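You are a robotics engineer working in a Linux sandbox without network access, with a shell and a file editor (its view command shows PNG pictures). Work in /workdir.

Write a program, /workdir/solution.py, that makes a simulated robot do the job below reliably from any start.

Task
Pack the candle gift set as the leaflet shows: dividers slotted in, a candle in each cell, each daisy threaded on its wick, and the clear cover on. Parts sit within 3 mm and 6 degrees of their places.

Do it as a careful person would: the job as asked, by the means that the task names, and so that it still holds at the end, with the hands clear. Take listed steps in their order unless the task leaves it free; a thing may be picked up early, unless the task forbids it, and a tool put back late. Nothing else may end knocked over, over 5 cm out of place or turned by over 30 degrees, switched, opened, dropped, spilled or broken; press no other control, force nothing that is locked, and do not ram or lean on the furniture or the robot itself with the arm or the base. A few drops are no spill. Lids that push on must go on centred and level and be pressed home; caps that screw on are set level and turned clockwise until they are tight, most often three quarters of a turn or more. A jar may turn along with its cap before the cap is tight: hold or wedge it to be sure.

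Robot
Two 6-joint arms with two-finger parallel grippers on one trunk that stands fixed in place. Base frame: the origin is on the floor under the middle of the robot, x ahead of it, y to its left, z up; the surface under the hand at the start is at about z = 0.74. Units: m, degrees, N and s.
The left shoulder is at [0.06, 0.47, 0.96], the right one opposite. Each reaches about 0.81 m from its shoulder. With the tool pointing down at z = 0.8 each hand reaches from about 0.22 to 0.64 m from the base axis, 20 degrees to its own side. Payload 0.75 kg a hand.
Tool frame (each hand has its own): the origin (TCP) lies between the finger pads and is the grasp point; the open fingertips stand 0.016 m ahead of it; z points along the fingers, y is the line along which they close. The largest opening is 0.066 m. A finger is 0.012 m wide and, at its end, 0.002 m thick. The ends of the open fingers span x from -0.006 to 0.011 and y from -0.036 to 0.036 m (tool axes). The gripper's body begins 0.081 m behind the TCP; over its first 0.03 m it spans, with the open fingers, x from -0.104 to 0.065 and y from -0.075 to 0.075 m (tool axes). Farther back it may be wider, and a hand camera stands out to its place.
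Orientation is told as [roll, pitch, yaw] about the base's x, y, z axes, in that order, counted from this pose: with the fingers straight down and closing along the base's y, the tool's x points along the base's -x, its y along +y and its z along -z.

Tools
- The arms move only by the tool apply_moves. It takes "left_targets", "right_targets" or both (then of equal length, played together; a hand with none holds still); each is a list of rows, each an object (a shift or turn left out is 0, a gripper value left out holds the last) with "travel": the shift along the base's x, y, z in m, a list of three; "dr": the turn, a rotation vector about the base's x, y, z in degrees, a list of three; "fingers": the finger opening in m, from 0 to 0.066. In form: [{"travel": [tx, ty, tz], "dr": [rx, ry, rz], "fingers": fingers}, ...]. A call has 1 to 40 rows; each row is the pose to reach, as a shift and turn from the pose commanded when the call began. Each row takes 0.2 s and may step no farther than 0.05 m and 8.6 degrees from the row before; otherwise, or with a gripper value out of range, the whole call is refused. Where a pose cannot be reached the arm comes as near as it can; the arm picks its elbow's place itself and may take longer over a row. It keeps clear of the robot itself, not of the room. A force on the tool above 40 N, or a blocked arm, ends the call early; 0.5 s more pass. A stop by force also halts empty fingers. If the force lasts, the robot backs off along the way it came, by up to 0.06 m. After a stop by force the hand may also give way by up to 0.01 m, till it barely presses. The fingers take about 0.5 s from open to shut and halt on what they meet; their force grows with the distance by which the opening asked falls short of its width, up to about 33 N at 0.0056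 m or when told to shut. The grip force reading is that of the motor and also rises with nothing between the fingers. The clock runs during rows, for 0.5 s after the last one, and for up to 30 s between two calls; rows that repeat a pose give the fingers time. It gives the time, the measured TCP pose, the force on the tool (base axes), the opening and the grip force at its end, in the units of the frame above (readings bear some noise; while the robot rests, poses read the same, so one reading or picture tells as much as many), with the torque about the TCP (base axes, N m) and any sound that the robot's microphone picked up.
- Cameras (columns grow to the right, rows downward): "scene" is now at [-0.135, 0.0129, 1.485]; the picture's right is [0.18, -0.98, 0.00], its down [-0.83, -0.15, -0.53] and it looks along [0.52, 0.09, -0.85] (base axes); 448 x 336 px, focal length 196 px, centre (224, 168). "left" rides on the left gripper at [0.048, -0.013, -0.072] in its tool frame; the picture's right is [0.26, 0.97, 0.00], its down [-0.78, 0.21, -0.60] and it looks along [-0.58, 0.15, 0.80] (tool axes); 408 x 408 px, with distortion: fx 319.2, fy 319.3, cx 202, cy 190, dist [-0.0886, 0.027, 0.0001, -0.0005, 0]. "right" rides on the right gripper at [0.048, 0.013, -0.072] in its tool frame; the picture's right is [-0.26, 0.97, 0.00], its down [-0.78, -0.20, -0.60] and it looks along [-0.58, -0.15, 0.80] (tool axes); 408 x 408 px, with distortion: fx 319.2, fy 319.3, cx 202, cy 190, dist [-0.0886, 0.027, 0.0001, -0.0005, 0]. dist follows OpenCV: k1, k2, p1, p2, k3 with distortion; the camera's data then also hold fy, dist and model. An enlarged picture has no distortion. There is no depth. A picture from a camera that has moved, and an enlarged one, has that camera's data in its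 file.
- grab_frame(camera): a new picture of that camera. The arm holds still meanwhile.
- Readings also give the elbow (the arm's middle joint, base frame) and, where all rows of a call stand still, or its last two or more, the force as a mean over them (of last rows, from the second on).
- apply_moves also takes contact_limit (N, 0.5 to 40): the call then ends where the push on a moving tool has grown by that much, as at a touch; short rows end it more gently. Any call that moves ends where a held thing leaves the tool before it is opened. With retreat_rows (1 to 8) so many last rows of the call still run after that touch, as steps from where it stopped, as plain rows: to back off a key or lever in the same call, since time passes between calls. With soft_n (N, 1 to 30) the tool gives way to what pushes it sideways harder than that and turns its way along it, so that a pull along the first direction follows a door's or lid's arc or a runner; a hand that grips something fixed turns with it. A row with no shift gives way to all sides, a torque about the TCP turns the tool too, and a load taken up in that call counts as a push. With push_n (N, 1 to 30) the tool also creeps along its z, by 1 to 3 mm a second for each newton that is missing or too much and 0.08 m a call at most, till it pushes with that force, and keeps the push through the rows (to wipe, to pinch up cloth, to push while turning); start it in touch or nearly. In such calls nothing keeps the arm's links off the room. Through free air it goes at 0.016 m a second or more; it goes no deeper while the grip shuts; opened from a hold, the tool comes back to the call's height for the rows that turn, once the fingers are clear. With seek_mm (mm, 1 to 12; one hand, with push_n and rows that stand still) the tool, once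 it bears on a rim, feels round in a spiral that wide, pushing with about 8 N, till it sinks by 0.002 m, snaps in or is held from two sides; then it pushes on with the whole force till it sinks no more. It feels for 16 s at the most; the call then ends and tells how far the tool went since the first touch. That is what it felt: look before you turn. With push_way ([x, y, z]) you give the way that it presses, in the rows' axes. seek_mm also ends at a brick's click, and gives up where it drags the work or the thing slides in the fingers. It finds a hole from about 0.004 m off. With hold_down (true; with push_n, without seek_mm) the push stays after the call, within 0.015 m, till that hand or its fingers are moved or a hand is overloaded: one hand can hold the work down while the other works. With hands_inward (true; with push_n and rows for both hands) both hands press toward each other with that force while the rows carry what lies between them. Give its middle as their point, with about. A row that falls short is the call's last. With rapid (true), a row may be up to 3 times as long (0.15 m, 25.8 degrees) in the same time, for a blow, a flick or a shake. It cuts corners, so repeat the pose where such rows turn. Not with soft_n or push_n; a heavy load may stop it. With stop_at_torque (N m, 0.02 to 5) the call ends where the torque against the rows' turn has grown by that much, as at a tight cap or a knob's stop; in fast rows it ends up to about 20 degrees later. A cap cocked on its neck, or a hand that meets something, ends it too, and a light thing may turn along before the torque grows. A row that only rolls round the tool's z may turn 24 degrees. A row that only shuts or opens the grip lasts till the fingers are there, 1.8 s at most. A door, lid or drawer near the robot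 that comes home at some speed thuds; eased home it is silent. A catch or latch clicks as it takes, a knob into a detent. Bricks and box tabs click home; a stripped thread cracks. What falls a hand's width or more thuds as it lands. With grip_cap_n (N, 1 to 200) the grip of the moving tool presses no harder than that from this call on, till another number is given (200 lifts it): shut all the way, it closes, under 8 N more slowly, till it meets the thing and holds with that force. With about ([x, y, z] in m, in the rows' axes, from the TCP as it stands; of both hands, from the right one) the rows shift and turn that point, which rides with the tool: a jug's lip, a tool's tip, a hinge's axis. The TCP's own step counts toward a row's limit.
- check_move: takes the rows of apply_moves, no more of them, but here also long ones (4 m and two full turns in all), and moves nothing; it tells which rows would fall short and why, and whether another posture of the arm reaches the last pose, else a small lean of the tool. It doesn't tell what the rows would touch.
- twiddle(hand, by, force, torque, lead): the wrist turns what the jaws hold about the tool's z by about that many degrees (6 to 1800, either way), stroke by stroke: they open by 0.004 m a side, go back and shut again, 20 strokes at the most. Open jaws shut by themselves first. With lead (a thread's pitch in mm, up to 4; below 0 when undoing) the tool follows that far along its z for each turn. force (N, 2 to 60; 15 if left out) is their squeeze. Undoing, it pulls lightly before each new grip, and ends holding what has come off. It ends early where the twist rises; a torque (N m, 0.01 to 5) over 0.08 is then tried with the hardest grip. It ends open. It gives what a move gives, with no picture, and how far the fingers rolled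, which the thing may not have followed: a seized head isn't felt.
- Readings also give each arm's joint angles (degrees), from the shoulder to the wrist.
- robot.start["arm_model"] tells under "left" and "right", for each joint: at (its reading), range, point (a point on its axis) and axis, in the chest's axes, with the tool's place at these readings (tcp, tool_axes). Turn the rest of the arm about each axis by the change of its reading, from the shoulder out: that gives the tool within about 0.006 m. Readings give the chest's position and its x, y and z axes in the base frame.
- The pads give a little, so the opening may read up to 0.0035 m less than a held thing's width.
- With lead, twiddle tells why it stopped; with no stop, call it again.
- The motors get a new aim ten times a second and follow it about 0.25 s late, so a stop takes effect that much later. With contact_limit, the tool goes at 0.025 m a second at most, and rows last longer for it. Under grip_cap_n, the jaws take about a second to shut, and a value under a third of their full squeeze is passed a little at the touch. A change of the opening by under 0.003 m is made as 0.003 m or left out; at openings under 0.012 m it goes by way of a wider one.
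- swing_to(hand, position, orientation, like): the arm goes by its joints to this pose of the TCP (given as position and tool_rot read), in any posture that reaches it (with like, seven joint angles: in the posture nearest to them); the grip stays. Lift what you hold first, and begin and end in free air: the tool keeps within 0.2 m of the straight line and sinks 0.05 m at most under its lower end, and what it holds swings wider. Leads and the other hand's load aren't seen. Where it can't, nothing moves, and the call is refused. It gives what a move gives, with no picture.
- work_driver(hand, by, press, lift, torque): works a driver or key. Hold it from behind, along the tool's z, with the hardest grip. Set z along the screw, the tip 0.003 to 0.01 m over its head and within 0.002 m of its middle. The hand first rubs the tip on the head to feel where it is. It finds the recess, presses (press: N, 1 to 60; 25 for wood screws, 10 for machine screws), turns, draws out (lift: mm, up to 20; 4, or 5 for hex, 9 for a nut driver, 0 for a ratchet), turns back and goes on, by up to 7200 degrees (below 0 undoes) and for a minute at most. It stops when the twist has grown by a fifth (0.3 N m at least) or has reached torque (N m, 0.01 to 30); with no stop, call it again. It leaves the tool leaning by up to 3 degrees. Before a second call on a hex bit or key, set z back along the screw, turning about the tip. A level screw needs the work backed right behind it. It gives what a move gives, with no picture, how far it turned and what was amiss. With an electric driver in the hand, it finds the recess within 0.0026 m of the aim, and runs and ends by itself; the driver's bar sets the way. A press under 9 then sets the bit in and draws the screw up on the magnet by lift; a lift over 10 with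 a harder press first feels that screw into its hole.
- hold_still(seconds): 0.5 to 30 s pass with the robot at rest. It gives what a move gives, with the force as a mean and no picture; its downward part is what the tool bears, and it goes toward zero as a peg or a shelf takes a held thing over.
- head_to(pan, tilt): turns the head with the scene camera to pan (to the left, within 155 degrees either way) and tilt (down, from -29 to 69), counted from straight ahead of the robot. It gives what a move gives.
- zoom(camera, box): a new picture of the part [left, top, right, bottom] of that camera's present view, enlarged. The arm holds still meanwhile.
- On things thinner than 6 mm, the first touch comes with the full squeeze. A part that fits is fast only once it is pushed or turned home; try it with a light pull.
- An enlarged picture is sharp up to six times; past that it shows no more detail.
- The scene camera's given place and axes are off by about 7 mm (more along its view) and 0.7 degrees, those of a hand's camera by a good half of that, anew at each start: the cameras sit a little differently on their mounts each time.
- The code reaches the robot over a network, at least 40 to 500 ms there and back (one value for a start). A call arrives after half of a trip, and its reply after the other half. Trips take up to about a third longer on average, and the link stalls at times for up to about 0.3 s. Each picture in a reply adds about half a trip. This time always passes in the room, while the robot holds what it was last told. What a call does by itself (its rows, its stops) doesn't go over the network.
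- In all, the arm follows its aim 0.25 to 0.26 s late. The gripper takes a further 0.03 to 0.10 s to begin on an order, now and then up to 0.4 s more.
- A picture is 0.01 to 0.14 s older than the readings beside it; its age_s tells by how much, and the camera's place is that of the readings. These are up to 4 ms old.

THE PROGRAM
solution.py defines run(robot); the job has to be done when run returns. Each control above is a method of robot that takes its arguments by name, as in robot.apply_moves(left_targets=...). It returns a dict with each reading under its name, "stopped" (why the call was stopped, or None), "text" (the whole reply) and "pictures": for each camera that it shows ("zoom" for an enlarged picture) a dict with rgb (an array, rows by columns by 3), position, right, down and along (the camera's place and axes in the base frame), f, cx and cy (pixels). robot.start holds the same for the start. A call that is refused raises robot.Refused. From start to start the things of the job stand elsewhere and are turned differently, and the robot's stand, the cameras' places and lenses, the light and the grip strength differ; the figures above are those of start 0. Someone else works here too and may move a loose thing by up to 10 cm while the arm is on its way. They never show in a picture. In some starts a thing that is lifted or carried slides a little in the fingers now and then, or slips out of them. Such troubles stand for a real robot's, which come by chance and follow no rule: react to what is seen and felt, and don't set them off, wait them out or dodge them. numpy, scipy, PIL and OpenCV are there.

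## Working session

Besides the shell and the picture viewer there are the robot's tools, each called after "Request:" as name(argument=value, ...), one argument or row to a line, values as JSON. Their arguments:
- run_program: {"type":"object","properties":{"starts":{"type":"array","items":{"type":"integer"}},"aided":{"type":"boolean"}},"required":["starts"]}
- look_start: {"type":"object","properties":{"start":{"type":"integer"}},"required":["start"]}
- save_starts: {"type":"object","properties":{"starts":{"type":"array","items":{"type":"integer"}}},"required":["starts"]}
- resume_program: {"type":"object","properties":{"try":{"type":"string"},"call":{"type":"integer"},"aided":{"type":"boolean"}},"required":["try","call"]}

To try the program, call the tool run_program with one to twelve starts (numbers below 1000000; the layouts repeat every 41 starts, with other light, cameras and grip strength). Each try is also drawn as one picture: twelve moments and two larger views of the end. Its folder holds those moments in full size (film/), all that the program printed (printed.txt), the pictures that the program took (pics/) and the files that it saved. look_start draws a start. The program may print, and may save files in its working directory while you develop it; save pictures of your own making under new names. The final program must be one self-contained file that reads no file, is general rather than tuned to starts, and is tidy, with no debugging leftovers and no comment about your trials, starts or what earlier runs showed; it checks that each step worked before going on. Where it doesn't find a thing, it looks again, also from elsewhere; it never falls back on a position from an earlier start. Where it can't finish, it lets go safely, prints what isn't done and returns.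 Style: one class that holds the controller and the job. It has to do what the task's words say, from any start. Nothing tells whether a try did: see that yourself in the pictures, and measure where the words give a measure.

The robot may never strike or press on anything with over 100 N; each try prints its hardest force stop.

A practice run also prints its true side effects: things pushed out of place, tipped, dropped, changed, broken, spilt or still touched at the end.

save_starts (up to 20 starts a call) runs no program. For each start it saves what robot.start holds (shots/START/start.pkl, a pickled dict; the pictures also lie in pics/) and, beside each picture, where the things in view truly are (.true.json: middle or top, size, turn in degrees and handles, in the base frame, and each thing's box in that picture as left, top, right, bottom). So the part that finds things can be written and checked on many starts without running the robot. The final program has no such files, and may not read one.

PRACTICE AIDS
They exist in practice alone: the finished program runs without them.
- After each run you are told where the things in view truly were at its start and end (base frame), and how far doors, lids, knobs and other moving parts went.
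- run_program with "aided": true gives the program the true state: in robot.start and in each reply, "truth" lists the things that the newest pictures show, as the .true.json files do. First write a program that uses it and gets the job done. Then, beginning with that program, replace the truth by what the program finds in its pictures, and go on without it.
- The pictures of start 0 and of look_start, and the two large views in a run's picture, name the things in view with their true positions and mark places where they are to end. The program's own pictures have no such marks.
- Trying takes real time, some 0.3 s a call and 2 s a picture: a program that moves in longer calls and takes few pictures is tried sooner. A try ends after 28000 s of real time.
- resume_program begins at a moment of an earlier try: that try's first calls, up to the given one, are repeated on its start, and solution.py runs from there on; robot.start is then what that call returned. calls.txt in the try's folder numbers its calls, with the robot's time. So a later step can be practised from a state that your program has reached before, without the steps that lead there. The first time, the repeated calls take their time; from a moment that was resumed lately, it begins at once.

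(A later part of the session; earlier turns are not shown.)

```bash
cd /workdir; cat src/b_models.py
```

```text
# ---------------------------------------------------------------------------- the things

SHADES = {  # typical colour of a side and of a top
    "tray": ((150, 80, 110), (215, 150, 185)), "board": ((100, 70, 45), (125, 115, 150)),
    "table": ((100, 100, 100), (190, 192, 195)), "wood": ((105, 80, 50), (160, 130, 90)),
    "card": ((140, 130, 120), (205, 205, 200)), "ribbon": ((170, 40, 85), (215, 55, 110)),
    "over bevel": ((185, 115, 150), (215, 150, 185)), "under bevel": ((150, 80, 110), (185, 115, 150)),
    "unknown": ((135, 120, 150), (135, 120, 150)), "screen": ((1, 1, 1), (1, 1, 1)),
}
FLOOR, WALL, PITCH = 0.005, 0.0274, 0.062   # the tray's floor and wall heights, and its cell size
CARD, THICK = 0.034, 0.0025                 # height and thickness of a divider


def box(middle, size, low, high, stuff):
    middle, half = np.array(middle, float), np.array(size) / 2
    return np.r_[middle - half, low], np.r_[middle + half, high], stuff


def tray_boxes():
    """The tray: its floor, its walls, whose outer edge is bevelled, and the ribs that take the dividers."""
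    boxes = [box((0, 0), (0.1412, 0.2652), 0, FLOOR, "tray")]
    for side in (1, -1):
        for inner, outer, top, stuff in ((0.0619, 0.0625, WALL, "tray"), (0.0625, 0.0633, WALL, "over bevel"),
                                         (0.0633, 0.0646, 0.0246, "under bevel")):
            middle, thick = side * (inner + outer) / 2, outer - inner
            boxes += [box((middle, 0), (thick, 2 * (outer + PITCH)), FLOOR, top, stuff),
                      box((0, middle + side * PITCH), (2 * outer, thick), FLOOR, top, stuff)]
        for (rib, thick, top), way in product(((0.00265, 0.0021, 0.021), (0.00425, 0.0011, 0.026)), (1, -1)):
            boxes.append(box((way * rib, side * 0.12175), (thick, 0.0043), FLOOR, top, "tray"))
            boxes += [box((side * 0.05975, k * PITCH + way * rib), (0.0043, thick), FLOOR, top, "tray") for k in (-1, 0, 1)]
    return boxes


def divider_boxes(long):
    """A divider that runs along y: a full strip, and a strip that the notches cut."""
    length, notches = (0.246, (-PITCH, 0, PITCH)) if long else (0.122, (0,))
    ends = [-length / 2] + [n + side * 0.00155 for n in notches for side in (-1, 1)] + [length / 2]
    full, cut = (0, CARD / 2) if long else (CARD / 2, 0)
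    return [box((0, 0), (THICK, length), full, full + CARD / 2, "card")] + [
        box((0, (a + b) / 2), (THICK, b - a), cut, cut + CARD / 2, "card") for a, b in zip(ends[::2], ends[1::2])]


def moved_boxes(boxes, frame):
    corners = [carry(frame, [low, high]) for low, high, _ in boxes]
    return [(c.min(0), c.max(0), b[2]) for c, b in zip(corners, boxes)]


STANDS = [level(-0.107, 0, 0)] + [level(-0.148, y, 0) for y in (-0.155, 0, 0.155)]   # on the board
SLOTS = [level(0, 0, FLOOR)] + [level(0, k * PITCH, FLOOR, 90) for k in (-1, 0, 1)]  # in the tray
GROUND = [box((0, 0), (2, 2), -0.02, 0, "board")]
TABLE_TOP = [box((0, 0), (2, 2), -0.03, TABLE - BOARD, "table")]


def stand_boxes():
    return [box(stand[:2, 3] + (side * 0.0048, end * (0.04 if k else 0.09)), (0.006, 0.012), 0, 0.012, "wood")
            for k, stand in enumerate(STANDS) for side in (1, -1) for end in (1, -1)]


def board_boxes(standing):
    """The work board and the dividers that stand on it, seen from the tray's usual place."""
    return [box((-0.06, 0), (0.318, 0.798), TABLE - BOARD, 0, "board")] + stand_boxes() + [
        part for k in standing for part in moved_boxes(divider_boxes(k == 0), STANDS[k])]


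def cast(eye, ways, low, high):
    """Distance to the first box that each ray meets, that box, and whether it meets its top."""
    scale = (1 / np.where(np.abs(ways) < 1e-9, 1e-9, ways)).T[..., None]
    a, b = scale * (low - eye).T[:, None], scale * (high - eye).T[:, None]
    entries = np.minimum(a, b)
    enter = entries.max(0)
    distance = np.where((enter < np.maximum(a, b).min(0)) & (enter > 0), enter, 9.0)
    first = np.arange(len(ways)), distance.argmin(1)
    return distance[first], first[1], entries[2][first] == enter[first]


def box_model(boxes, scenery=(), spacing=0.004):
    """Model of a thing made of boxes. Scenery stands behind it or hides it, and isn't fitted."""
    points, tangents = [], []
    for low, high, stuff in boxes:
        for axis, corner in product(range(3), product((0, 1), repeat=2)):
            length = high[axis] - low[axis]
            if length > 0.004:
                count, margin = int(length / (spacing * (3 if stuff == "board" else 1))) + 1, min(0.003 / length, 0.3)
                part = np.tile(np.insert(np.array(corner, float), axis, 0), (count, 1))
                part[:, axis] = np.linspace(margin, 1 - margin, count)
                points.append(low + part * (high - low))
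                tangents.append(np.tile(np.eye(3)[axis], (count, 1)))
    points, tangents = np.vstack(points), np.vstack(tangents)
    every = list(boxes) + list(scenery) + [box((0, 0), (4, 4), -0.3, -0.2, "unknown")]
    low, high = (np.array([b[k] for b in every]) for k in (0, 1))
    shades = np.log(np.array([SHADES[b[2]] for b in every]) + 8.0)
    screens = np.array([b[2] == "screen" for b in every])

    def model(view, place):
        pixels, normals = edge_normals(view, place, points, tangents)
        near = np.flatnonzero(sample(view.free, pixels) > 0.99)
        if not len(near):
            return points[near], tangents[near], points[near]
        eye = carry(inv(place), view.pose[:3, 3])
        (d1, box1, top1), (d2, box2, top2) = (
            cast(eye, rays(view, pixels[near] + side * normals[near]) @ place[:3, :3], low, high) for side in (0.2, -0.2))
        change = shades[box1, top1.astype(int)] - shades[box2, top2.astype(int)]
        shown = np.abs(np.minimum(d1, d2) - norm(points[near] - eye, axis=1)) < 0.002
        shown &= (norm(change, axis=1) > 0.1) & ~screens[box1] & ~screens[box2]
        return points[near[shown]], tangents[near[shown]], change[shown]

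    return model


def finger_model(opening):
    """The outline of the two fingers as the hand's own camera sees it, in the tool frame."""
    outline = 1e-3 * np.array([(-17.03, 3.85, -24), (-2.73, -0.1, 16), (6.97, -0.03, 16),
                               (6.97, 2.32, 16), (13.19, 14.8, -14)]) + (0, opening / 2, 0)
    points, tangents = [], []
    for side, (k, count) in product((1, -1), ((0, 24), (1, 7), (3, 20))):
        a, b = outline[k:k + 2] * (1, side, 1)
        points.append(np.linspace(a, b, count + 2)[1:-1])
        tangents.append(np.tile(side * unit(b - a), (count, 1)))
    points, tangents = np.vstack(points), np.vstack(tangents)
    return lambda view, place: (points, tangents, -np.ones_like(points))


RING = np.arange(2.5, 360, 5)
OUT, ALONG = circle(1, 0, RING), circle(1, 0, RING + 90)
WAX, WICK = 0.0491, 0.0691          # heights of a candle's wax and of its wick's tip
GLASS = (0, 0.007, 0.014, 0.021, 0.032, 0.047), (0.0123, 0.0128, 0.0168, 0.0193, 0.0205, 0.021)    # heights, radii
LID = 0.082                         # height of the cover's top
DARKER = -np.ones(3)
TINTS = {   # how each colour stands out from what is around it
    "ivory": (0.3, 1, 0.3), "lilac": (0, -1, 1), "ribbon": (0.35, -1, -0.55), "card": (-0.2, 1, -0.5),
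    "orange": (0.8, 0, -1), "pink": (1, -1, 0), "teal": (-1, 0.6, 0.3),
}


def facing(view, place, parts):
    """A model's edges out of parts: points, tangents, a way across, the change of colour that way, which show."""
    points, tangents, across, change = (
        np.vstack([np.broadcast_to(part[k], part[0].shape)[np.broadcast_to(part[4], len(part[0]))] for part in parts])
        for k in range(4))
    if not len(points):
        return points, tangents, change
    pixels, normals = edge_normals(view, place, points, tangents)
    side = ((project(view, carry(place, points + 1e-4 * across)) - pixels) * normals).sum(1)
    clear = (np.abs(side) * pixel_size(view, place[:3, 3]) > 2e-5) | ~change.any(1)
    return points[clear], tangents[clear], (np.sign(side)[:, None] * change)[clear]


def lobed(radius, swell, height, rise):
    """Points and tangents of a curve that follows a candle's six lobes."""
    def curve(angles):
        lobe = np.abs(np.cos(np.radians(3 * angles)))
        return circle(radius + swell * lobe ** 0.53, height + rise * lobe ** 0.6, angles)
    return curve(RING), unit(curve(RING + 0.5) - curve(RING - 0.5))


def candle_model(colour, packed):
    """The wax, the wick and the glass; the rim doesn't stand out once the candle is packed in its dark cell."""
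    wax, outer, inner = lobed(0.01866, 0.00133, WAX, 0), *(lobed(r, 0.00187, 0.0492, 0.00587) for r in (0.02084, 0.01896))
    heights = np.linspace(0.002, 0.046, 23)[:, None]

    def model(view, place):
        eye = carry(inv(place), view.pose[:3, 3])
        way, side = unit(eye - WAX * UP), unit(np.cross(UP, eye))
        near, above = OUT @ way, way[2] > 0.15
        shadow = inner[0] + (inner[0] - eye) * (inner[0][:, 2:] - WAX) / max(eye[2] - 0.056, 0.001)
        gap = ((shadow - wax[0]) * OUT).sum(1)
        lying, stem = tilt_of(place) > 30, np.linspace(WAX + 0.002, WICK - 0.002, 8)[:, None] * UP
        tint, rim = np.array(TINTS[colour]) * (not lying), DARKER * above
        parts = [(*wax, -OUT, tint, above & (gap > 0.0012 * (not packed))), (*inner, -OUT, -DARKER if lying else tint, above & (gap < 0))]
        if not packed:
            parts += [(*outer, -OUT, rim, (way[2] > -0.15) | (near > -0.1)), (*inner, OUT, rim, above & (gap > 0))]
        shown = way[2] > -0.3 if lying else above & ((stem[:, 2] - WAX) * norm(way[:2]) < 0.018 * way[2])
        parts += [(stem + 0.00123 * k * side, UP, k * side, tint, shown) for k in (1, -1)]
        parts += [(circle(0.00123, WAX, RING), ALONG, OUT, tint, above & (near > 0) & (RING % 30 < 5))]
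        if lying and way[2] < 0.75:
            profile = [heights * UP + np.interp(heights, *GLASS) * k * side for k in (1, -1)]
            parts += [(edge, unit(np.gradient(edge, axis=0)), -k * side, DARKER * (heights < 0.006), True) for edge, k in zip(profile, (1, -1))]
            parts += [(circle(0.0123, 0, RING), ALONG, UP, DARKER, (near * way[2] > 0) & (RING % 10 < 5)),
                      (circle(0.0128, 0.007, RING), ALONG, -UP, DARKER, (near > 0.2) & (RING % 10 < 5)),
                      (*wax, UP, tint, (near > 0.3) & (RING % 10 < 5))]
        return facing(view, place, parts)

    return model


def daisy_model(colour):
    hub = {"orange": (0, 1, -0.3), "pink": (0.2, 1, -1), "teal": (1, 0.2, -1)}[colour]

    def model(view, place):
        near = OUT @ unit(carry(inv(place), view.pose[:3, 3]))
        return facing(view, place, [(circle(0.00202, 0.009, RING), ALONG, OUT, (1, 1, 0.2), RING % 10 < 5),
                                    (circle(0.00511, 0.00833, RING), ALONG, -OUT, hub, near < 0.1),
                                    (circle(0.00511, 0.0067, RING), ALONG, -OUT, hub, near > 0.3)])

    return model


def prism(outline, half, axis):
    """The corners of the two faces of a body that is an outline (in mm) drawn out along an axis."""
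    return 1e-3 * np.array([np.insert(np.array(outline, float), axis, end, 1) for end in (-half, half)])


def outline_model(prisms, tint, spacing):
    """Model of a thing of one colour that is made of prisms: its outline against whatever lies behind."""
    rims, points, tangents = [], [], []
    for faces in prisms:
        following = np.roll(faces, -1, 1)
        counts = (norm(following[0] - faces[0], axis=1) / 0.012).astype(int) + 1
        rims.append(np.hstack([np.linspace(faces[:, k], following[:, k], n, False, axis=1) for k, n in enumerate(counts)]))
        for a, b in list(zip(faces.reshape(-1, 3), following.reshape(-1, 3))) + list(zip(*faces)):
            count = int(2 * (norm(b - a) / spacing) ** 0.6) + 1
            points.append(np.linspace(a, b, count + 2)[1:-1])
            tangents.append(np.tile(unit(b - a), (count, 1)))
    points, tangents = np.vstack(points), np.vstack(tangents)

    def model(view, place):
        cover = np.zeros(2 * np.array(view.free.shape), np.uint8)
        for rim in rims:
            world = carry(place, rim)
            ahead = ((world - view.pose[:3, 3]) @ view.pose[:3, 2] > 0.02).all(0)
            corners = np.round(32 * project(view, world)).astype(np.int32)
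            for k in np.flatnonzero(ahead & np.roll(ahead, 1)):
                cv2.fillConvexPoly(cover, corners[[0, 0, 1, 1], [k - 1, k, k, k - 1]], 255, shift=4)
            for face in corners[:, ahead] if ahead.any() else ():
                cv2.fillPoly(cover, [face.copy()], 255, shift=4)
        pixels, normals = edge_normals(view, place, points, tangents)
        side = np.subtract(*(sample(cover, 2 * (pixels + k * normals)) / 255 for k in (1.2, -1.2)))
        shown = (np.abs(side) > 0.9) & ((carry(place, points) - view.pose[:3, 3]) @ view.pose[:3, 2] > 0.03)
        return points[shown], tangents[shown], side[shown, None] * np.array(tint)

    return model


def card_model(long):
    """A divider, with its cut corners and the funnels of its notches."""
    half, notches = (123, (-62, 0, 62)) if long else (61, (0,))
    notch = np.array([(-3.55, 34), (-1.55, 29), (-1.55, 17), (1.55, 17), (1.55, 29), (3.55, 34)])
    end = np.array([(half - 2, 34), (half, 32), (half, 2), (half - 2, 0)])
    outline = np.vstack([notch + (y, 0) for y in notches] + [end, end[::-1] * (-1, 1)])
    body = outline_model([prism(outline if long else (0, 34) - outline, 500 * THICK, 0)], TINTS["card"], 0.0012)
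    lips = [(lattice(np.linspace(-0.0006, 0.0006, 8), 1e-3 * (y + 3.55 * k), CARD), (1, 0, 0), (0, -k, 0), DARKER, long)
            for y in notches for k in (1, -1)]
    return lambda view, place: tuple(map(np.vstack, zip(body(view, place), facing(view, place, lips))))


def cover_model():
    """The ribbon that runs round the cover, with its knot and two loops."""
    strips = [[(-69.1, 82), (69.1, 82), (69.1, 81), (-69.1, 81)]]
    strips += [[(x, 2.5), (x, 82), (x * 0.99, 82), (x * 0.99, 2.5)] for x in (-69.1, 69.1)]
    loop = np.array([(8, 86), (8, 92), (35, 95), (40, 92), (41, 88), (39, 84), (35, 83)])
    knot = [(-10, 82), (-10, 97), (-6, 101), (6, 101), (10, 97), (10, 82)]
    return outline_model([prism(strip, 7, 1) for strip in strips] + [prism(loop * (k, 1), 8, 0) for k in (1, -1)]
                         + [prism(knot, 10, 0)], TINTS["ribbon"], 0.0025)


@lru_cache(maxsize=None)
def model_of(kind, colour, packed=False):
    if colour == "card":
        return card_model(kind == "long divider")
    return cover_model() if kind == "cover" else daisy_model(colour) if kind == "daisy" else candle_model(colour, packed)


def colour_seen(view, kind, place):
    """The colour of a daisy's petals or of a candle's wax."""
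    ring = circle(0.009, 0.006 if kind == "daisy" else WAX - 0.003, RING)
    red, green, blue = np.median(sample(view.tone, project(view, carry(place, ring))), axis=0)
    if kind == "daisy":
        return "teal" if red < green else "orange" if blue < green else "pink"
    return "lilac" if (red + blue) / 2 - green > 0.23 else "ivory"


@lru_cache(maxsize=None)
def tray_model(slots):
    dividers = [part for k in slots for part in moved_boxes(divider_boxes(k == 0), SLOTS[k])]
    return box_model(tray_boxes() + dividers, GROUND)
```

```bash
cd /workdir; cat src/c_arms.py src/d_room.py
```

```text
# ---------------------------------------------------------------------------- the arms

JOINTS = [0, 1, 3, 4, 5, 6]     # the third of the seven joints is fixed
REACH = 0.594                   # the farthest that the wrist goes from the shoulder
# How far an arm may differ from its readings: joint zeros, a step of its foot, a step of its tool.
DOUBT = np.array([0.5, 0.7, 1.0, 2.5, 2.5, 2.5, 0.015, 0.015, 0.006, 0.1, 0.1, 1.0] + [0.001] * 3 + [0.2] * 3)


def read_pose(reply, hand):
    axes = Rotation.from_euler("xyz", reply[hand + "_tool_rot"], degrees=True).as_matrix() @ DOWN
    return pose(reply[hand + "_position"], axes)


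def make_arm(start, hand):
    model, chest = start["arm_model"][hand], np.array(start["chest position"])
    u, _, v = np.linalg.svd(np.array(model["tool_axes"]).T)
    points, picture = np.array(model["point"])[JOINTS] + chest, start["pictures"][hand]
    mount = inv(read_pose(start, hand)) @ camera_pose(picture)
    return Bag(hand=hand, points=points, axes=unit(np.array(model["axis"])[JOINTS]), shoulder=points[1],
               zero=np.array(model["at"])[JOINTS], home=pose(model["tcp"] + chest, u @ v),
               limits=np.array(model["range"])[JOINTS], errors=np.zeros(18), spread=np.diag(DOUBT),
               stated_mount=mount, mount=mount, lens=make_view(picture, mount),
               command=read_pose(start, hand), unsure=False, held=None)


def forward(arm, joints):
    """The tool's pose as it would be read, and its shift and turn per degree of each joint."""
    frame, axes, points = np.eye(4), np.empty((6, 3)), np.empty((6, 3))
    for k in range(6):
        axes[k], points[k] = frame[:3, :3] @ arm.axes[k], carry(frame, arm.points[k])
        spin = turn(arm.axes[k] * (joints[k] - arm.zero[k]))
        frame = frame @ pose(arm.points[k] - spin @ arm.points[k], spin)
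    frame = frame @ arm.home
    return frame, np.vstack([np.radians(np.cross(axes, frame[:3, 3] - points)).T, axes.T])


def inverse(arm, goal, joints):
    for _ in range(40):
        frame, slopes = forward(arm, joints)
        miss = step_between(frame, goal).reshape(2, 3) @ frame[:3, :3].T
        change = np.linalg.lstsq(slopes, miss.ravel(), rcond=None)[0]
        joints = joints + change * min(1, 15 / max(np.abs(change).max(), 1e-9))
        if np.abs(change).max() < 1e-3:
            return joints
    return None


def foot_of(arm, errors):
    shoulder = pose(arm.shoulder)
    return stepped(shoulder, errors[6:12]) @ inv(shoulder)


def true_tool(arm, joints, errors=None):
    errors = arm.errors if errors is None else errors
    return stepped(foot_of(arm, errors) @ forward(arm, joints + errors[:6])[0], errors[12:])


def wrist_of(arm, tool):
    """The wrist's place from the shoulder, and the tool's roll out of the arm's plane."""
    wrist = tool[:3, 3] - WRIST * tool[:3, 2] - arm.shoulder - arm.errors[6:9]
    across = np.cross(UP, wrist)
    return wrist, np.degrees(np.arctan2(-across @ tool[:3, 0], across @ tool[:3, 1]))


def joints_for(arm, tool, near=None):
    """The joint readings at which the tool truly has this pose; None if there are none."""
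    if near is None:
        wrist, roll = wrist_of(arm, tool)
        near = np.array([arm.axes[0, 2] * heading(wrist), 20, 80, 0, 60, -roll * arm.axes[5] @ arm.home[:3, 2]])
    goal = inv(foot_of(arm, arm.errors)) @ tool @ inv(stepped(np.eye(4), arm.errors[12:]))
    joints = inverse(arm, goal, near + arm.errors[:6])
    return None if joints is None else joints - arm.errors[:6]


def workable(arm, joints):
    """Whether a posture keeps off the joints' limits and off the wrist's dead point."""
    if joints is None:
        return False
    wrist = carry(forward(arm, joints)[0], (0, 0, -WRIST)) - arm.shoulder
    return (norm(wrist) < REACH and norm(wrist[:2]) > 0.2 and joints[4] > 18 and abs(joints[3]) < 100
            and (np.abs(joints - arm.limits.mean(1)) < np.diff(arm.limits)[:, 0] / 2 - 4).all())


def line(arm, joints, tool):
    """Postures that lead the tool straight from a posture to a pose; None if it can't follow."""
    start, postures = true_tool(arm, joints), [joints]
    step = step_between(start, tool)
    for share in np.linspace(0, 1, int(norm(step[:3]) / 0.02 + norm(step[3:]) / 10) + 2)[1:]:
        postures.append(joints_for(arm, stepped(start, share * step), postures[-1]))
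        if postures[-1] is None:
            return None
    return np.array(postures)


def leaning(bearing, lean, roll=0.0):
    """Axes of a tool whose tip leans from straight down toward a compass bearing."""
    return turn((0, 0, bearing)) @ turn((0, -lean, 0)) @ DOWN @ turn((0, 0, roll))


def motor_lead(arm, joints, ways):
    """How far the motors must be told beyond a posture, against weight and against friction."""
    tool, slopes = forward(arm, joints)
    levers = np.degrees(slopes[2])
    wrist_lever = norm((tool[:3, 3] - WRIST * tool[:3, 2] - arm.shoulder)[:2])
    sag = np.array([0, 0.066 - 2.4 * wrist_lever, -0.47, 2.6 * levers[3], 0.9 * levers[4], 0])
    return sag + ways * (0.13, 0.22 - 0.55 * sag[1], 0.38, 0, 0, 0)


def seen_slopes(arm, joints, thing):
    """A fixed thing's pose in the hand camera's frame, and how it changes with the arm's errors."""
    seen = [inv(true_tool(arm, joints, arm.errors + probe) @ arm.mount) @ thing
            for probe in np.vstack([np.zeros(18), np.diag(DOUBT * 1e-3)])]
    return seen[0], np.stack([step_between(seen[0], other) for other in seen[1:]], 1) / (DOUBT * 1e-3)


def calibrate(arm, sightings, thing):
    """Find the arm's errors that best explain its sightings of a thing at a known place."""
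    slack = np.diag(np.square([0.00025] * 3 + [0.1] * 3))
    for lap in range(4):
        normal, pull = np.diag(DOUBT ** -2), arm.errors / DOUBT ** 2
        for sighting in sightings:
            seen, slopes = seen_slopes(arm, sighting.joints, thing)
            miss = step_between(sighting.seen, seen)
            weight = sighting.sharpness @ inv(np.eye(6) + slack @ sighting.sharpness)
            sighting.strain = miss @ weight @ miss
            weight = weight / (1 + (lap > 1) * sighting.strain / 25)
            normal, pull = normal + slopes.T @ weight @ slopes, pull + slopes.T @ weight @ miss
        arm.errors = arm.errors - np.linalg.solve(normal, pull)
    arm.spread = np.linalg.cholesky(inv(normal))


# Views of the board for learning an arm: the point aimed at, the tool's bearing, lean and roll, the range.
STUDIES = [(-0.05, 0.03, 0, 5, 0, 0.33), (-0.08, 0.1, 30, 20, 0, 0.3), (-0.06, 0.0, -50, 0, 0, 0.26),
           (-0.1, 0.12, 0, -15, 0, 0.24), (-0.06, 0.08, 0, 12, 80, 0.24), (-0.06, 0.05, 0, 12, -90, 0.24),
           (-0.02, -0.06, 0, 25, 0, 0.24), (-0.1, -0.08, 45, 5, 0, 0.22)]


# ---------------------------------------------------------------------------- room to move

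def spaced(half, gap):
    return np.linspace(-half, half, int(2 * half / gap) + 2)


def frame_points(half_x, half_y, heights, gap):
    return np.vstack([lattice((-half_x, half_x), spaced(half_y, gap), heights),
                      lattice(spaced(half_x, gap), (-half_y, half_y), heights)])


def grasps(points, leans, bearing=90):
    """Poses, in a thing's frame, of a tool that has its fingertips at one of some points."""
    return [pose(point - leaning(bearing, lean) @ (0.002 + 0.006 * np.sin(np.radians(lean)), 0, TIP), leaning(bearing, lean))
            for point, lean in product(np.array(points, float), leans)]


ROUND = np.arange(0, 360, 30)
LEANS = (0, 8, 15, 22, 28, 35, -10, -20)
# For each kind of thing: points on its surface; the middle and radius of what is looked at; its grasps and
# the turns that leave it the same; the opening to come with, the openings that hold it, and the force to use;
# the height above its place at which it is looked at, and the height and tolerance at which it is lined up.
KINDS = {
    "long divider": Bag(
        cloud=lattice((-0.0015, 0.0015), spaced(0.123, 0.008), (0, CARD)), middle=CARD / 2 * UP, radius=None,
        grasps=grasps([(0, 0.022, 0.022)], LEANS), spins=(0, 180), opening=0.02, widths=(0.0007, 0.005), force=200,
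        hover=0.04, gate=0.026, tolerance=0.0005),
    "short divider": Bag(
        cloud=lattice((-0.0015, 0.0015), spaced(0.061, 0.008), (0, CARD)), middle=CARD / 2 * UP, radius=None,
        grasps=grasps([(0, -0.03, 0.022), (0, 0.024, 0.022)], LEANS), spins=(0, 180), opening=0.02,
        widths=(0.0007, 0.005), force=200, hover=0.05, gate=0.037, tolerance=0.0005),
    "candle": Bag(
        cloud=np.vstack([circle(0.013, 0, ROUND[::2]), circle(0.0195, 0.021, ROUND), circle(0.021, 0.04, ROUND),
                         circle(0.0227, 0.055, ROUND), WICK * UP]), middle=0.045 * UP, radius=0.04,
        grasps=grasps([0.038 * UP], LEANS + (45, 60, 75, 90, 110)), spins=range(0, 360, 15), opening=0.06, widths=(0.034, 0.048),
        force=200, hover=0.045, gate=0.006, tolerance=0.001),
    "daisy": Bag(
        cloud=np.vstack([circle(0.013, 0, ROUND), circle(0.0135, 0.007, ROUND), 0.009 * UP]), middle=0.008 * UP,
        radius=0.022, grasps=grasps([0.001 * UP], LEANS), spins=range(0, 360, 15), opening=0.038,
        widths=(0.02, 0.031), force=15, hover=0.05, gate=0.025, tolerance=0.0005),
    "cover": Bag(
        cloud=np.vstack([frame_points(0.069, 0.131, (0, 0.04, LID), 0.015), lattice(0, spaced(0.038, 0.015), 0.101),
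                         lattice(spaced(0.05, 0.025), spaced(0.11, 0.025), LID)]), middle=LID * UP, radius=None,
        grasps=grasps([0.085 * UP], LEANS), spins=(0, 180), opening=0.05, widths=(0.014, 0.026), force=200,
        hover=0.085, gate=0.028, tolerance=0.001),
}
TRAY_POINTS = frame_points(0.0645, 0.1265, WALL, 0.008)
STAND_POINTS = np.vstack([lattice((low[0], high[0]), (low[1], high[1]), high[2]) for low, high, _ in stand_boxes()])
LEAFLET = carry(pose((0.125, 0, TABLE - BOARD), turn((0, 29, 0))), lattice(0, spaced(0.28, 0.025), 0.15 + spaced(0.15, 0.025)))


def lying(bearing, tilt=80, spin=0):
    """The pose of a candle that has fallen toward a compass bearing, with its middle over the origin."""
    axes = turn((0, 0, bearing)) @ turn((0, tilt, 0)) @ turn((0, 0, spin))
    return pose(0.0123 * np.sin(np.radians(tilt)) * UP - 0.035 * axes[:, 2] * (1, 1, 0), axes)


# What the table is searched for, in this order: a kind of thing, the colours to try, the poses in which it may
# rest, the step of the search, the match that earns a closer look, and the share of its edges that has to agree.
SEARCHES = [
    ("cover", ["ribbon"], [level(0, 0, 0, yaw) for yaw in range(0, 180, 10)], 0.008, 0.3, 0.4),
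    ("candle", ["ivory", "lilac"], [level(0, 0, 0, yaw) for yaw in (0, 30)], 0.0025, 0.18, 0.6),
    ("daisy", ["pink", "orange"], [level(0, 0, 0)], 0.002, 0.3, 0.6),
    ("candle", ["ivory"], [lying(bearing, 80, 3 * bearing) for bearing in range(0, 360, 10)]
     + [lying(bearing, tilt, 3 * bearing) for bearing in range(-40, 50, 10) for tilt in (45, 62)], 0.0025, 0.3, 0.5),
]


def clearance(tool, opening, points, load=None, graze=0.0):
    """The least room round the gripper and the thing that it carries; the fingertips may go `graze` lower."""
    tips = carry(tool, lattice((-0.003, 0.007), (-opening / 2, opening / 2), TIP))
    body = carry(tool, np.vstack([lattice((-0.105, 0.04), (-0.078, 0.078), -0.076), lattice(0.07, (-0.03, 0.03), -0.064)]))
    gaps = [gripper_gap(carry(inv(tool), points), opening).min(), tips[:, 2].min() + graze - BOARD, body[:, 2].min() - BOARD]
    if load:
        cloud, place = KINDS[load.kind].cloud, tool @ load.in_hand
        local = carry(inv(place), points)
        outside = np.maximum(np.maximum(cloud.min(0) - local, local - cloud.max(0)), 0)
        gaps += [norm(outside, axis=1).min(), carry(place, cloud)[:, 2].min() - BOARD]
    return min(gaps)


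def raised(arm, tool, height):
    """The tool lifted to a height, and drawn toward the shoulder as far as its reach demands."""
    tool = shifted(tool, max(height - tool[2, 3], 0) * UP)
    wrist = wrist_of(arm, tool)[0]
    excess = norm(wrist[:2]) - np.sqrt((REACH - 0.006) ** 2 - wrist[2] ** 2)
    return shifted(tool, -max(excess, 0) * unit(wrist * (1, 1, 0)))


def best_pose(arm, tools, opening, points, rise):
    """Of some tool poses, the one with most room and the easiest posture from which the arm can also rise."""
    rated = []
    for tool in tools:
        wrist, roll = wrist_of(arm, shifted(tool, rise * UP))
        if norm(wrist) < REACH - 0.002:
            aside = abs(unit(np.cross(UP, wrist)) @ tool[:3, 2])
            room = min(clearance(tool, opening, points, graze=0.02), 0.008)
            rated.append(Bag(tool=tool, room=room, merit=room - 1.5e-5 * abs(roll) - 0.004 * aside))
    for option in sorted(rated, key=lambda option: -option.merit):
        if option.room > 0 and all(workable(arm, joints_for(arm, shifted(option.tool, up * UP))) for up in (0, rise)):
            return option
    return None


# The leaflet: the cells from the far right to the near left, with each one's candle and daisy.
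CELLS = [(1, -3, "lilac", None), (-1, -3, "ivory", "orange"), (1, -1, "ivory", "pink"), (-1, -1, "ivory", "teal"),
         (1, 1, "ivory", "teal"), (-1, 1, "ivory", "pink"), (1, 3, "ivory", "orange"), (-1, 3, "lilac", None)]


def list_goals():
    """What is to go where in the tray, in the leaflet's order."""
    def goal(kind, colour, place, base=None):
        return Bag(kind=kind, colour=colour, place=place, base=base, thing=None, tries=0)

    dividers = [goal("short divider" if k else "long divider", "card", slot) for k, slot in enumerate(SLOTS)]
    candles = [goal("candle", wax, level(x * PITCH / 2, y * PITCH / 2, FLOOR)) for x, y, wax, _ in CELLS]
    daisies = [goal("daisy", cell[3], shifted(base.place, WAX * UP), base) for cell, base in zip(CELLS, candles) if cell[3]]
    return dividers + candles + daisies + [goal("cover", "ribbon", level(0, 0, FLOOR))]
```

```bash
cd /workdir; cat src/e_motion.py
```

```text
# ---------------------------------------------------------------------------- the job

class CandlePacker:
    """Controls the two arms and the cameras, and packs the set with them."""

    def __init__(self, robot):
        self.robot = robot
        self.left, self.right = self.arms = [make_arm(robot.start, hand) for hand in ("left", "right")]
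        for arm in self.arms:
            self.read(arm, robot.start)
        self.head, self.head_error = None, np.eye(4)
        self.board = self.tray = None
        self.things, self.goals = [], list_goals()

    # ------------------------------------------------------------------------ moving

    def read(self, arm, reply):
        arm.joints = np.array(reply[arm.hand + "_joint angles"])[JOINTS]
        arm.opening = reply[arm.hand + "_opening"]
        self.note(arm, read_pose(reply, arm.hand))

    def note(self, arm, reading):
        joints = inverse(arm, reading, arm.joints)
        arm.joints = arm.joints if joints is None else joints
        arm.tool = true_tool(arm, arm.joints)

    def send(self, arm, commands, fingers=None, **options):
        """Play commanded poses, and tell whether the arm got through them."""
        poses = [arm.command]
        for command in commands:
            step = step_between(poses[-1], command)
            parts = int(max(norm(step[:3]) / 0.048, norm(step[3:]) / 8.3)) + 1
            poses += [stepped(poses[-1], step * (k + 1) / parts) for k in range(parts)]
        grip = {} if fingers is None else {"fingers": float(fingers)}
        for first in range(1, len(poses), 40):
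            part = np.array(poses[first:first + 40])
            turns = Rotation.from_matrix(part[:, :3, :3] @ arm.command[:3, :3].T).as_rotvec(degrees=True)
            rows = [dict(travel=shift.tolist(), dr=spin.tolist(), **grip)
                    for shift, spin in zip(part[:, :3, 3] - arm.command[:3, 3], turns)]
            reply = self.robot.apply_moves(**{arm.hand + "_targets": rows}, **options)
            self.read(arm, reply)
            arm.command = part[-1]
            if reply["stopped"]:
                arm.command, arm.unsure = forward(arm, arm.joints + motor_lead(arm, arm.joints, 0))[0], True
                return False
        return True

    def follow(self, arm, legs, pace=0.045, fingers=None):
        """Run through lists of postures, easing into each one's end and leading the soft joints."""
        commands = []
        for leg in legs:
            tools = [forward(arm, joints)[0] for joints in leg]
            steps = np.array([step_between(a, b) for a, b in zip(tools, tools[1:])])
            effort = np.r_[0, np.cumsum(np.maximum(norm(steps[:, :3], axis=1) / pace, norm(steps[:, 3:], axis=1) / 8))]
            speeds = np.r_[0.35, np.ones(max(int(effort[-1]), 1)), 0.5, 0.15]
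            share = np.r_[0, np.cumsum(speeds)] / speeds.sum()
            postures = np.stack([np.interp(share * effort[-1], effort, column) for column in leg.T], 1)
            ways = np.tanh(np.diff(postures, axis=0) / np.diff(share)[:, None] / 0.08)
            commands += [forward(arm, q + motor_lead(arm, q, way))[0] for q, way in zip(postures[1:], ways)]
        through = self.send(arm, commands, fingers)
        if through and arm.unsure:
            arm.command, arm.unsure = forward(arm, arm.joints + motor_lead(arm, arm.joints, ways[-1]))[0], False
        return through

    def straight(self, arm, tool, pace=0.02, fingers=None):
        leg = line(arm, arm.joints, tool)
        return leg is not None and self.follow(arm, [leg], pace, fingers)

    def approach(self, arm, tool, point, tolerance):
        """Come down to a pose so that a point of the tool arrives within a tolerance of its place.

        The joints stick in small moves, so a miss is mended by a new run-up that is aimed off by part of it.
        """
        out = unit((tool[:3, 3] - arm.shoulder) * (1, 1, 0))
        across, aim, miss = np.cross(UP, out), shifted(tool, 0.0006 * (out + UP)), np.ones(3)
        for lap in range(8):
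            if lap and abs(miss @ across) < tolerance:
                goal, run_up = shifted(aim, (arm.tool - aim)[:3, 3] @ across * across), 0.016 * UP
            else:
                goal, run_up = aim, 0.016 * UP + 0.003 * across
            high = line(arm, arm.joints, shifted(goal, run_up))
            low = None if high is None else line(arm, high[-1], goal)
            if low is None or not self.follow(arm, [high, low], 0.02):
                return False
            miss = carry(tool, point) - carry(arm.tool, point)
            self.trace("miss", np.array([out, across, UP]) @ miss, tool[:3, :3] @ step_between(tool, arm.tool)[3:])
            if max(abs(miss @ out), abs(miss @ across)) < tolerance * (1 + 0.1 * lap):
                return True
            aim = shifted(aim, miss / (1.5 + lap))
        return False

    def sink(self, arm, depth, pace=0.006):
        """Go on straight down from an approach, with the first joint's motor left slack."""
        wrists = [carry(tool, (0, 0, -WRIST)) - arm.shoulder for tool in (arm.command, forward(arm, arm.joints)[0])]
        across = unit(np.cross(UP, wrists[1]))
        start = shifted(arm.command, -(wrists[0] @ across) * across)
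        return self.send(arm, [shifted(start, -fall * UP) for fall in np.linspace(0, depth, int(depth / pace) + 2)[1:]])

    def grip(self, arm, opening, **options):
        self.send(arm, [arm.command] * 2, opening, **options)

    def swing_aside(self, arm):
        """The first move, by which the commanded pose becomes known."""
        arm.command = self.rest_pose(arm)
        angles = Rotation.from_matrix(arm.command[:3, :3] @ DOWN).as_euler("xyz", degrees=True)
        self.read(arm, self.robot.swing_to(hand=arm.hand, position=arm.command[:3, 3].tolist(),
                                           orientation=angles.tolist()))

    def rest_pose(self, arm):
        return pose((0.33, arm.shoulder[1], 1.1), DOWN)

    def obstacles(self, *spared):
        loose = [thing for thing in self.things if not any(thing is other for other in spared)]
        return np.vstack([carry(self.board, STAND_POINTS), carry(self.board, LEAFLET), carry(self.tray, TRAY_POINTS)]
                         + [carry(thing.pose, KINDS[thing.kind].cloud) for thing in loose])

    def travel(self, arm, tool, fingers=None):
        """Go to a pose through free air, passing as high as the things on the way demand."""
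        points, opening = self.obstacles(arm.held), max(arm.opening, fingers or 0)
        goal, routes = joints_for(arm, tool), []
        for height in np.arange(min(arm.tool[2, 3], tool[2, 3]), 1.12, 0.02) if goal is not None else ():
            rise, fall = (line(arm, joints, raised(arm, end, height)) for joints, end in ((arm.joints, arm.tool), (goal, tool)))
            if rise is None or fall is None:
                continue
            cross = np.linspace(rise[-1], fall[-1], int(np.abs(rise[-1] - fall[-1]).max() / 2) + 2)
            room = min(clearance(true_tool(arm, joints), opening, points, arm.held) for joints in cross)
            routes.append((room, [leg for leg in (rise, cross, fall[::-1]) if np.ptp(leg, axis=0).max() > 0.5]))
            if room > 0.018:
                break
        if not routes:
            return False
        return self.follow(arm, max(routes, key=lambda route: route[0])[1] or [np.array([arm.joints, goal])], fingers=fingers)

    def park(self, arm):
        if norm((arm.tool - self.rest_pose(arm))[:3, 3]) > 0.05:
            self.travel(arm, self.rest_pose(arm))

    # ------------------------------------------------------------------------ looking

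    def picture(self, camera, view, middle, radius):
        """The camera's whole picture, or the part of its view within a radius of a point."""
        size = np.array(view.free.shape[::-1], float)
        scale = np.clip(2 * radius / pixel_size(view, middle) / size[0], 1 / 6, 1) if radius else 1
        if scale > 0.85:
            return self.robot.grab_frame(camera=camera)["pictures"][camera]
        corner = np.clip(project(view, middle) - scale * size / 2, 0, (1 - scale) * size)
        return self.robot.zoom(camera=camera, box=np.r_[corner, corner + scale * size].tolist())["pictures"]["zoom"]

    def look(self, arm, middle=None, radius=None):
        arm.lens.pose = arm.tool @ arm.mount
        picture = self.picture(arm.hand, arm.lens, middle, radius)
        self.note(arm, camera_pose(picture) @ inv(arm.stated_mount))
        view = make_view(picture, arm.tool @ arm.mount)
        hide_fingers(view, arm.tool, arm.opening)
        return view

    def overlook(self, middle=None, radius=None):
        picture = self.picture("scene", self.head, middle, radius)
        return make_view(picture, self.head_error @ camera_pose(picture))

    def aim(self, arm, middle, axes, distance, room=0.02):
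        """A pose with these axes from which the hand's camera sees a point, farther off if need be."""
        points, inward = self.obstacles(arm.held), unit((arm.shoulder - middle) * (1, 1, 0))
        for back, aside in sorted(product(np.arange(0, 0.16, 0.02), repeat=2), key=lambda more: more[0] + 1.5 * more[1]):
            camera = middle - (distance + back) * axes @ unit(np.array([-0.5, 0, 0.87])) + aside * inward
            tool = pose(camera - axes @ arm.mount[:3, 3], axes)
            if (aside < 0.4 * (distance + back) and norm(wrist_of(arm, tool)[0]) < REACH
                    and clearance(tool, WIDE, points) > room and workable(arm, joints_for(arm, tool))):
                return tool
        return None

    # ------------------------------------------------------------------------ getting ready

    def find_board(self):
        """Find the board by the pink tray on it, and correct the head camera's pose by the board."""
        self.robot.head_to(pan=6, tilt=48)
        picture = self.robot.grab_frame(camera="scene")["pictures"]["scene"]
        self.head = make_view(picture, camera_pose(picture))
        grid = np.stack(np.meshgrid(np.arange(0.25, 0.72, 0.004), np.arange(-0.45, 0.55, 0.004), BOARD + 0.01), -1)[:, :, 0]
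        tone = sample(self.head.tone, project(self.head, grid))
        pink = tone[..., 0] - tone[..., 1]
        pink = cv2.blur(np.clip(pink - np.median(pink), 0, 0.25), (33, 64))
        x, y, _ = grid[np.unravel_index(pink.argmax(), pink.shape)]
        model = box_model(tray_boxes() + board_boxes(range(4)), TABLE_TOP)
        place, spread = level(x, y, BOARD), np.array([0.012, 0.012, 0.012, 0.8, 0.8, 1.5])
        view = self.overlook(carry(place, (-0.06, 0, 0)), 0.45)
        found = fit([view], model, hunt(view, model, place, spread, (0.012, 0.006, 0.003, 0.002)), spread,
                    (0.006, 0.004, 0.003), place)
        closer = self.overlook(carry(found.pose, (-0.06, 0, 0)), 0.23)
        found = fit([view, closer], model, found.pose, spread, (0.003, 0.002), place)
        if found.share < 0.35:
            raise RuntimeError("the work board was not found")
        self.board = self.tray = level(*found.pose[:2, 3], BOARD)
        self.head_error = self.board @ inv(found.pose)
        self.head.pose = self.head_error @ self.head.pose
        return found

    def learn_camera(self, arm):
        """Find how the hand's camera sits, by the fingers that it sees."""
        view, model = self.look(arm), finger_model(arm.opening)
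        view.pose, view.free = arm.stated_mount, np.ones_like(view.free)
        spread = np.array([0.003] * 3 + [0.4] * 3)
        found = fit([view], model, hunt(view, model, np.eye(4), spread, (0.003, 0.0015, 0.0007)), spread,
                    (0.0015, 0.0007, 0.0005), np.eye(4), grain=0)
        if found.share > 0.6:
            arm.mount = inv(found.pose) @ arm.stated_mount
        return found.share > 0.6

    def learn_arm(self, arm):
        """Look at the board from many sides and find how the arm differs from its readings."""
        model, sightings = box_model(tray_boxes() + board_boxes(range(4)), TABLE_TOP), []
        toward = np.sign(arm.shoulder[1])
        for x, y, swing, lean, roll, distance in STUDIES:
            middle = carry(self.board, (x, y if toward > 0 else -0.13 - 0.5 * y, 0))
            tool = self.aim(arm, middle, leaning(heading(middle - arm.shoulder) + swing * toward, lean, roll * toward), distance, 0.045)
            if tool is None or not self.travel(arm, tool):
                continue
            if not sightings:
                self.learn_camera(arm)
            view = self.look(arm)
            spread = seen_slopes(arm, arm.joints, self.board)[1] @ arm.spread
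            spread = np.linalg.cholesky(spread @ spread.T + np.diag(np.square([0.001] * 3 + [0.25] * 3)))
            found = fit([view], model, hunt(view, model, self.board, spread, (0.008, 0.004, 0.002, 0.001, 0.0007)),
                        spread, (0.003, 0.0015, 0.001), self.board)
            if found.share > 0.45:
                sightings.append(Bag(joints=arm.joints, seen=inv(view.pose) @ found.pose, sharpness=found.sharpness))
                calibrate(arm, sightings, self.board)
                arm.tool = true_tool(arm, arm.joints)
            self.trace("study", arm, view, model, found, sightings)
        if len(sightings) < 4:
            raise RuntimeError(f"the {arm.hand} hand's camera could not find the board")
```

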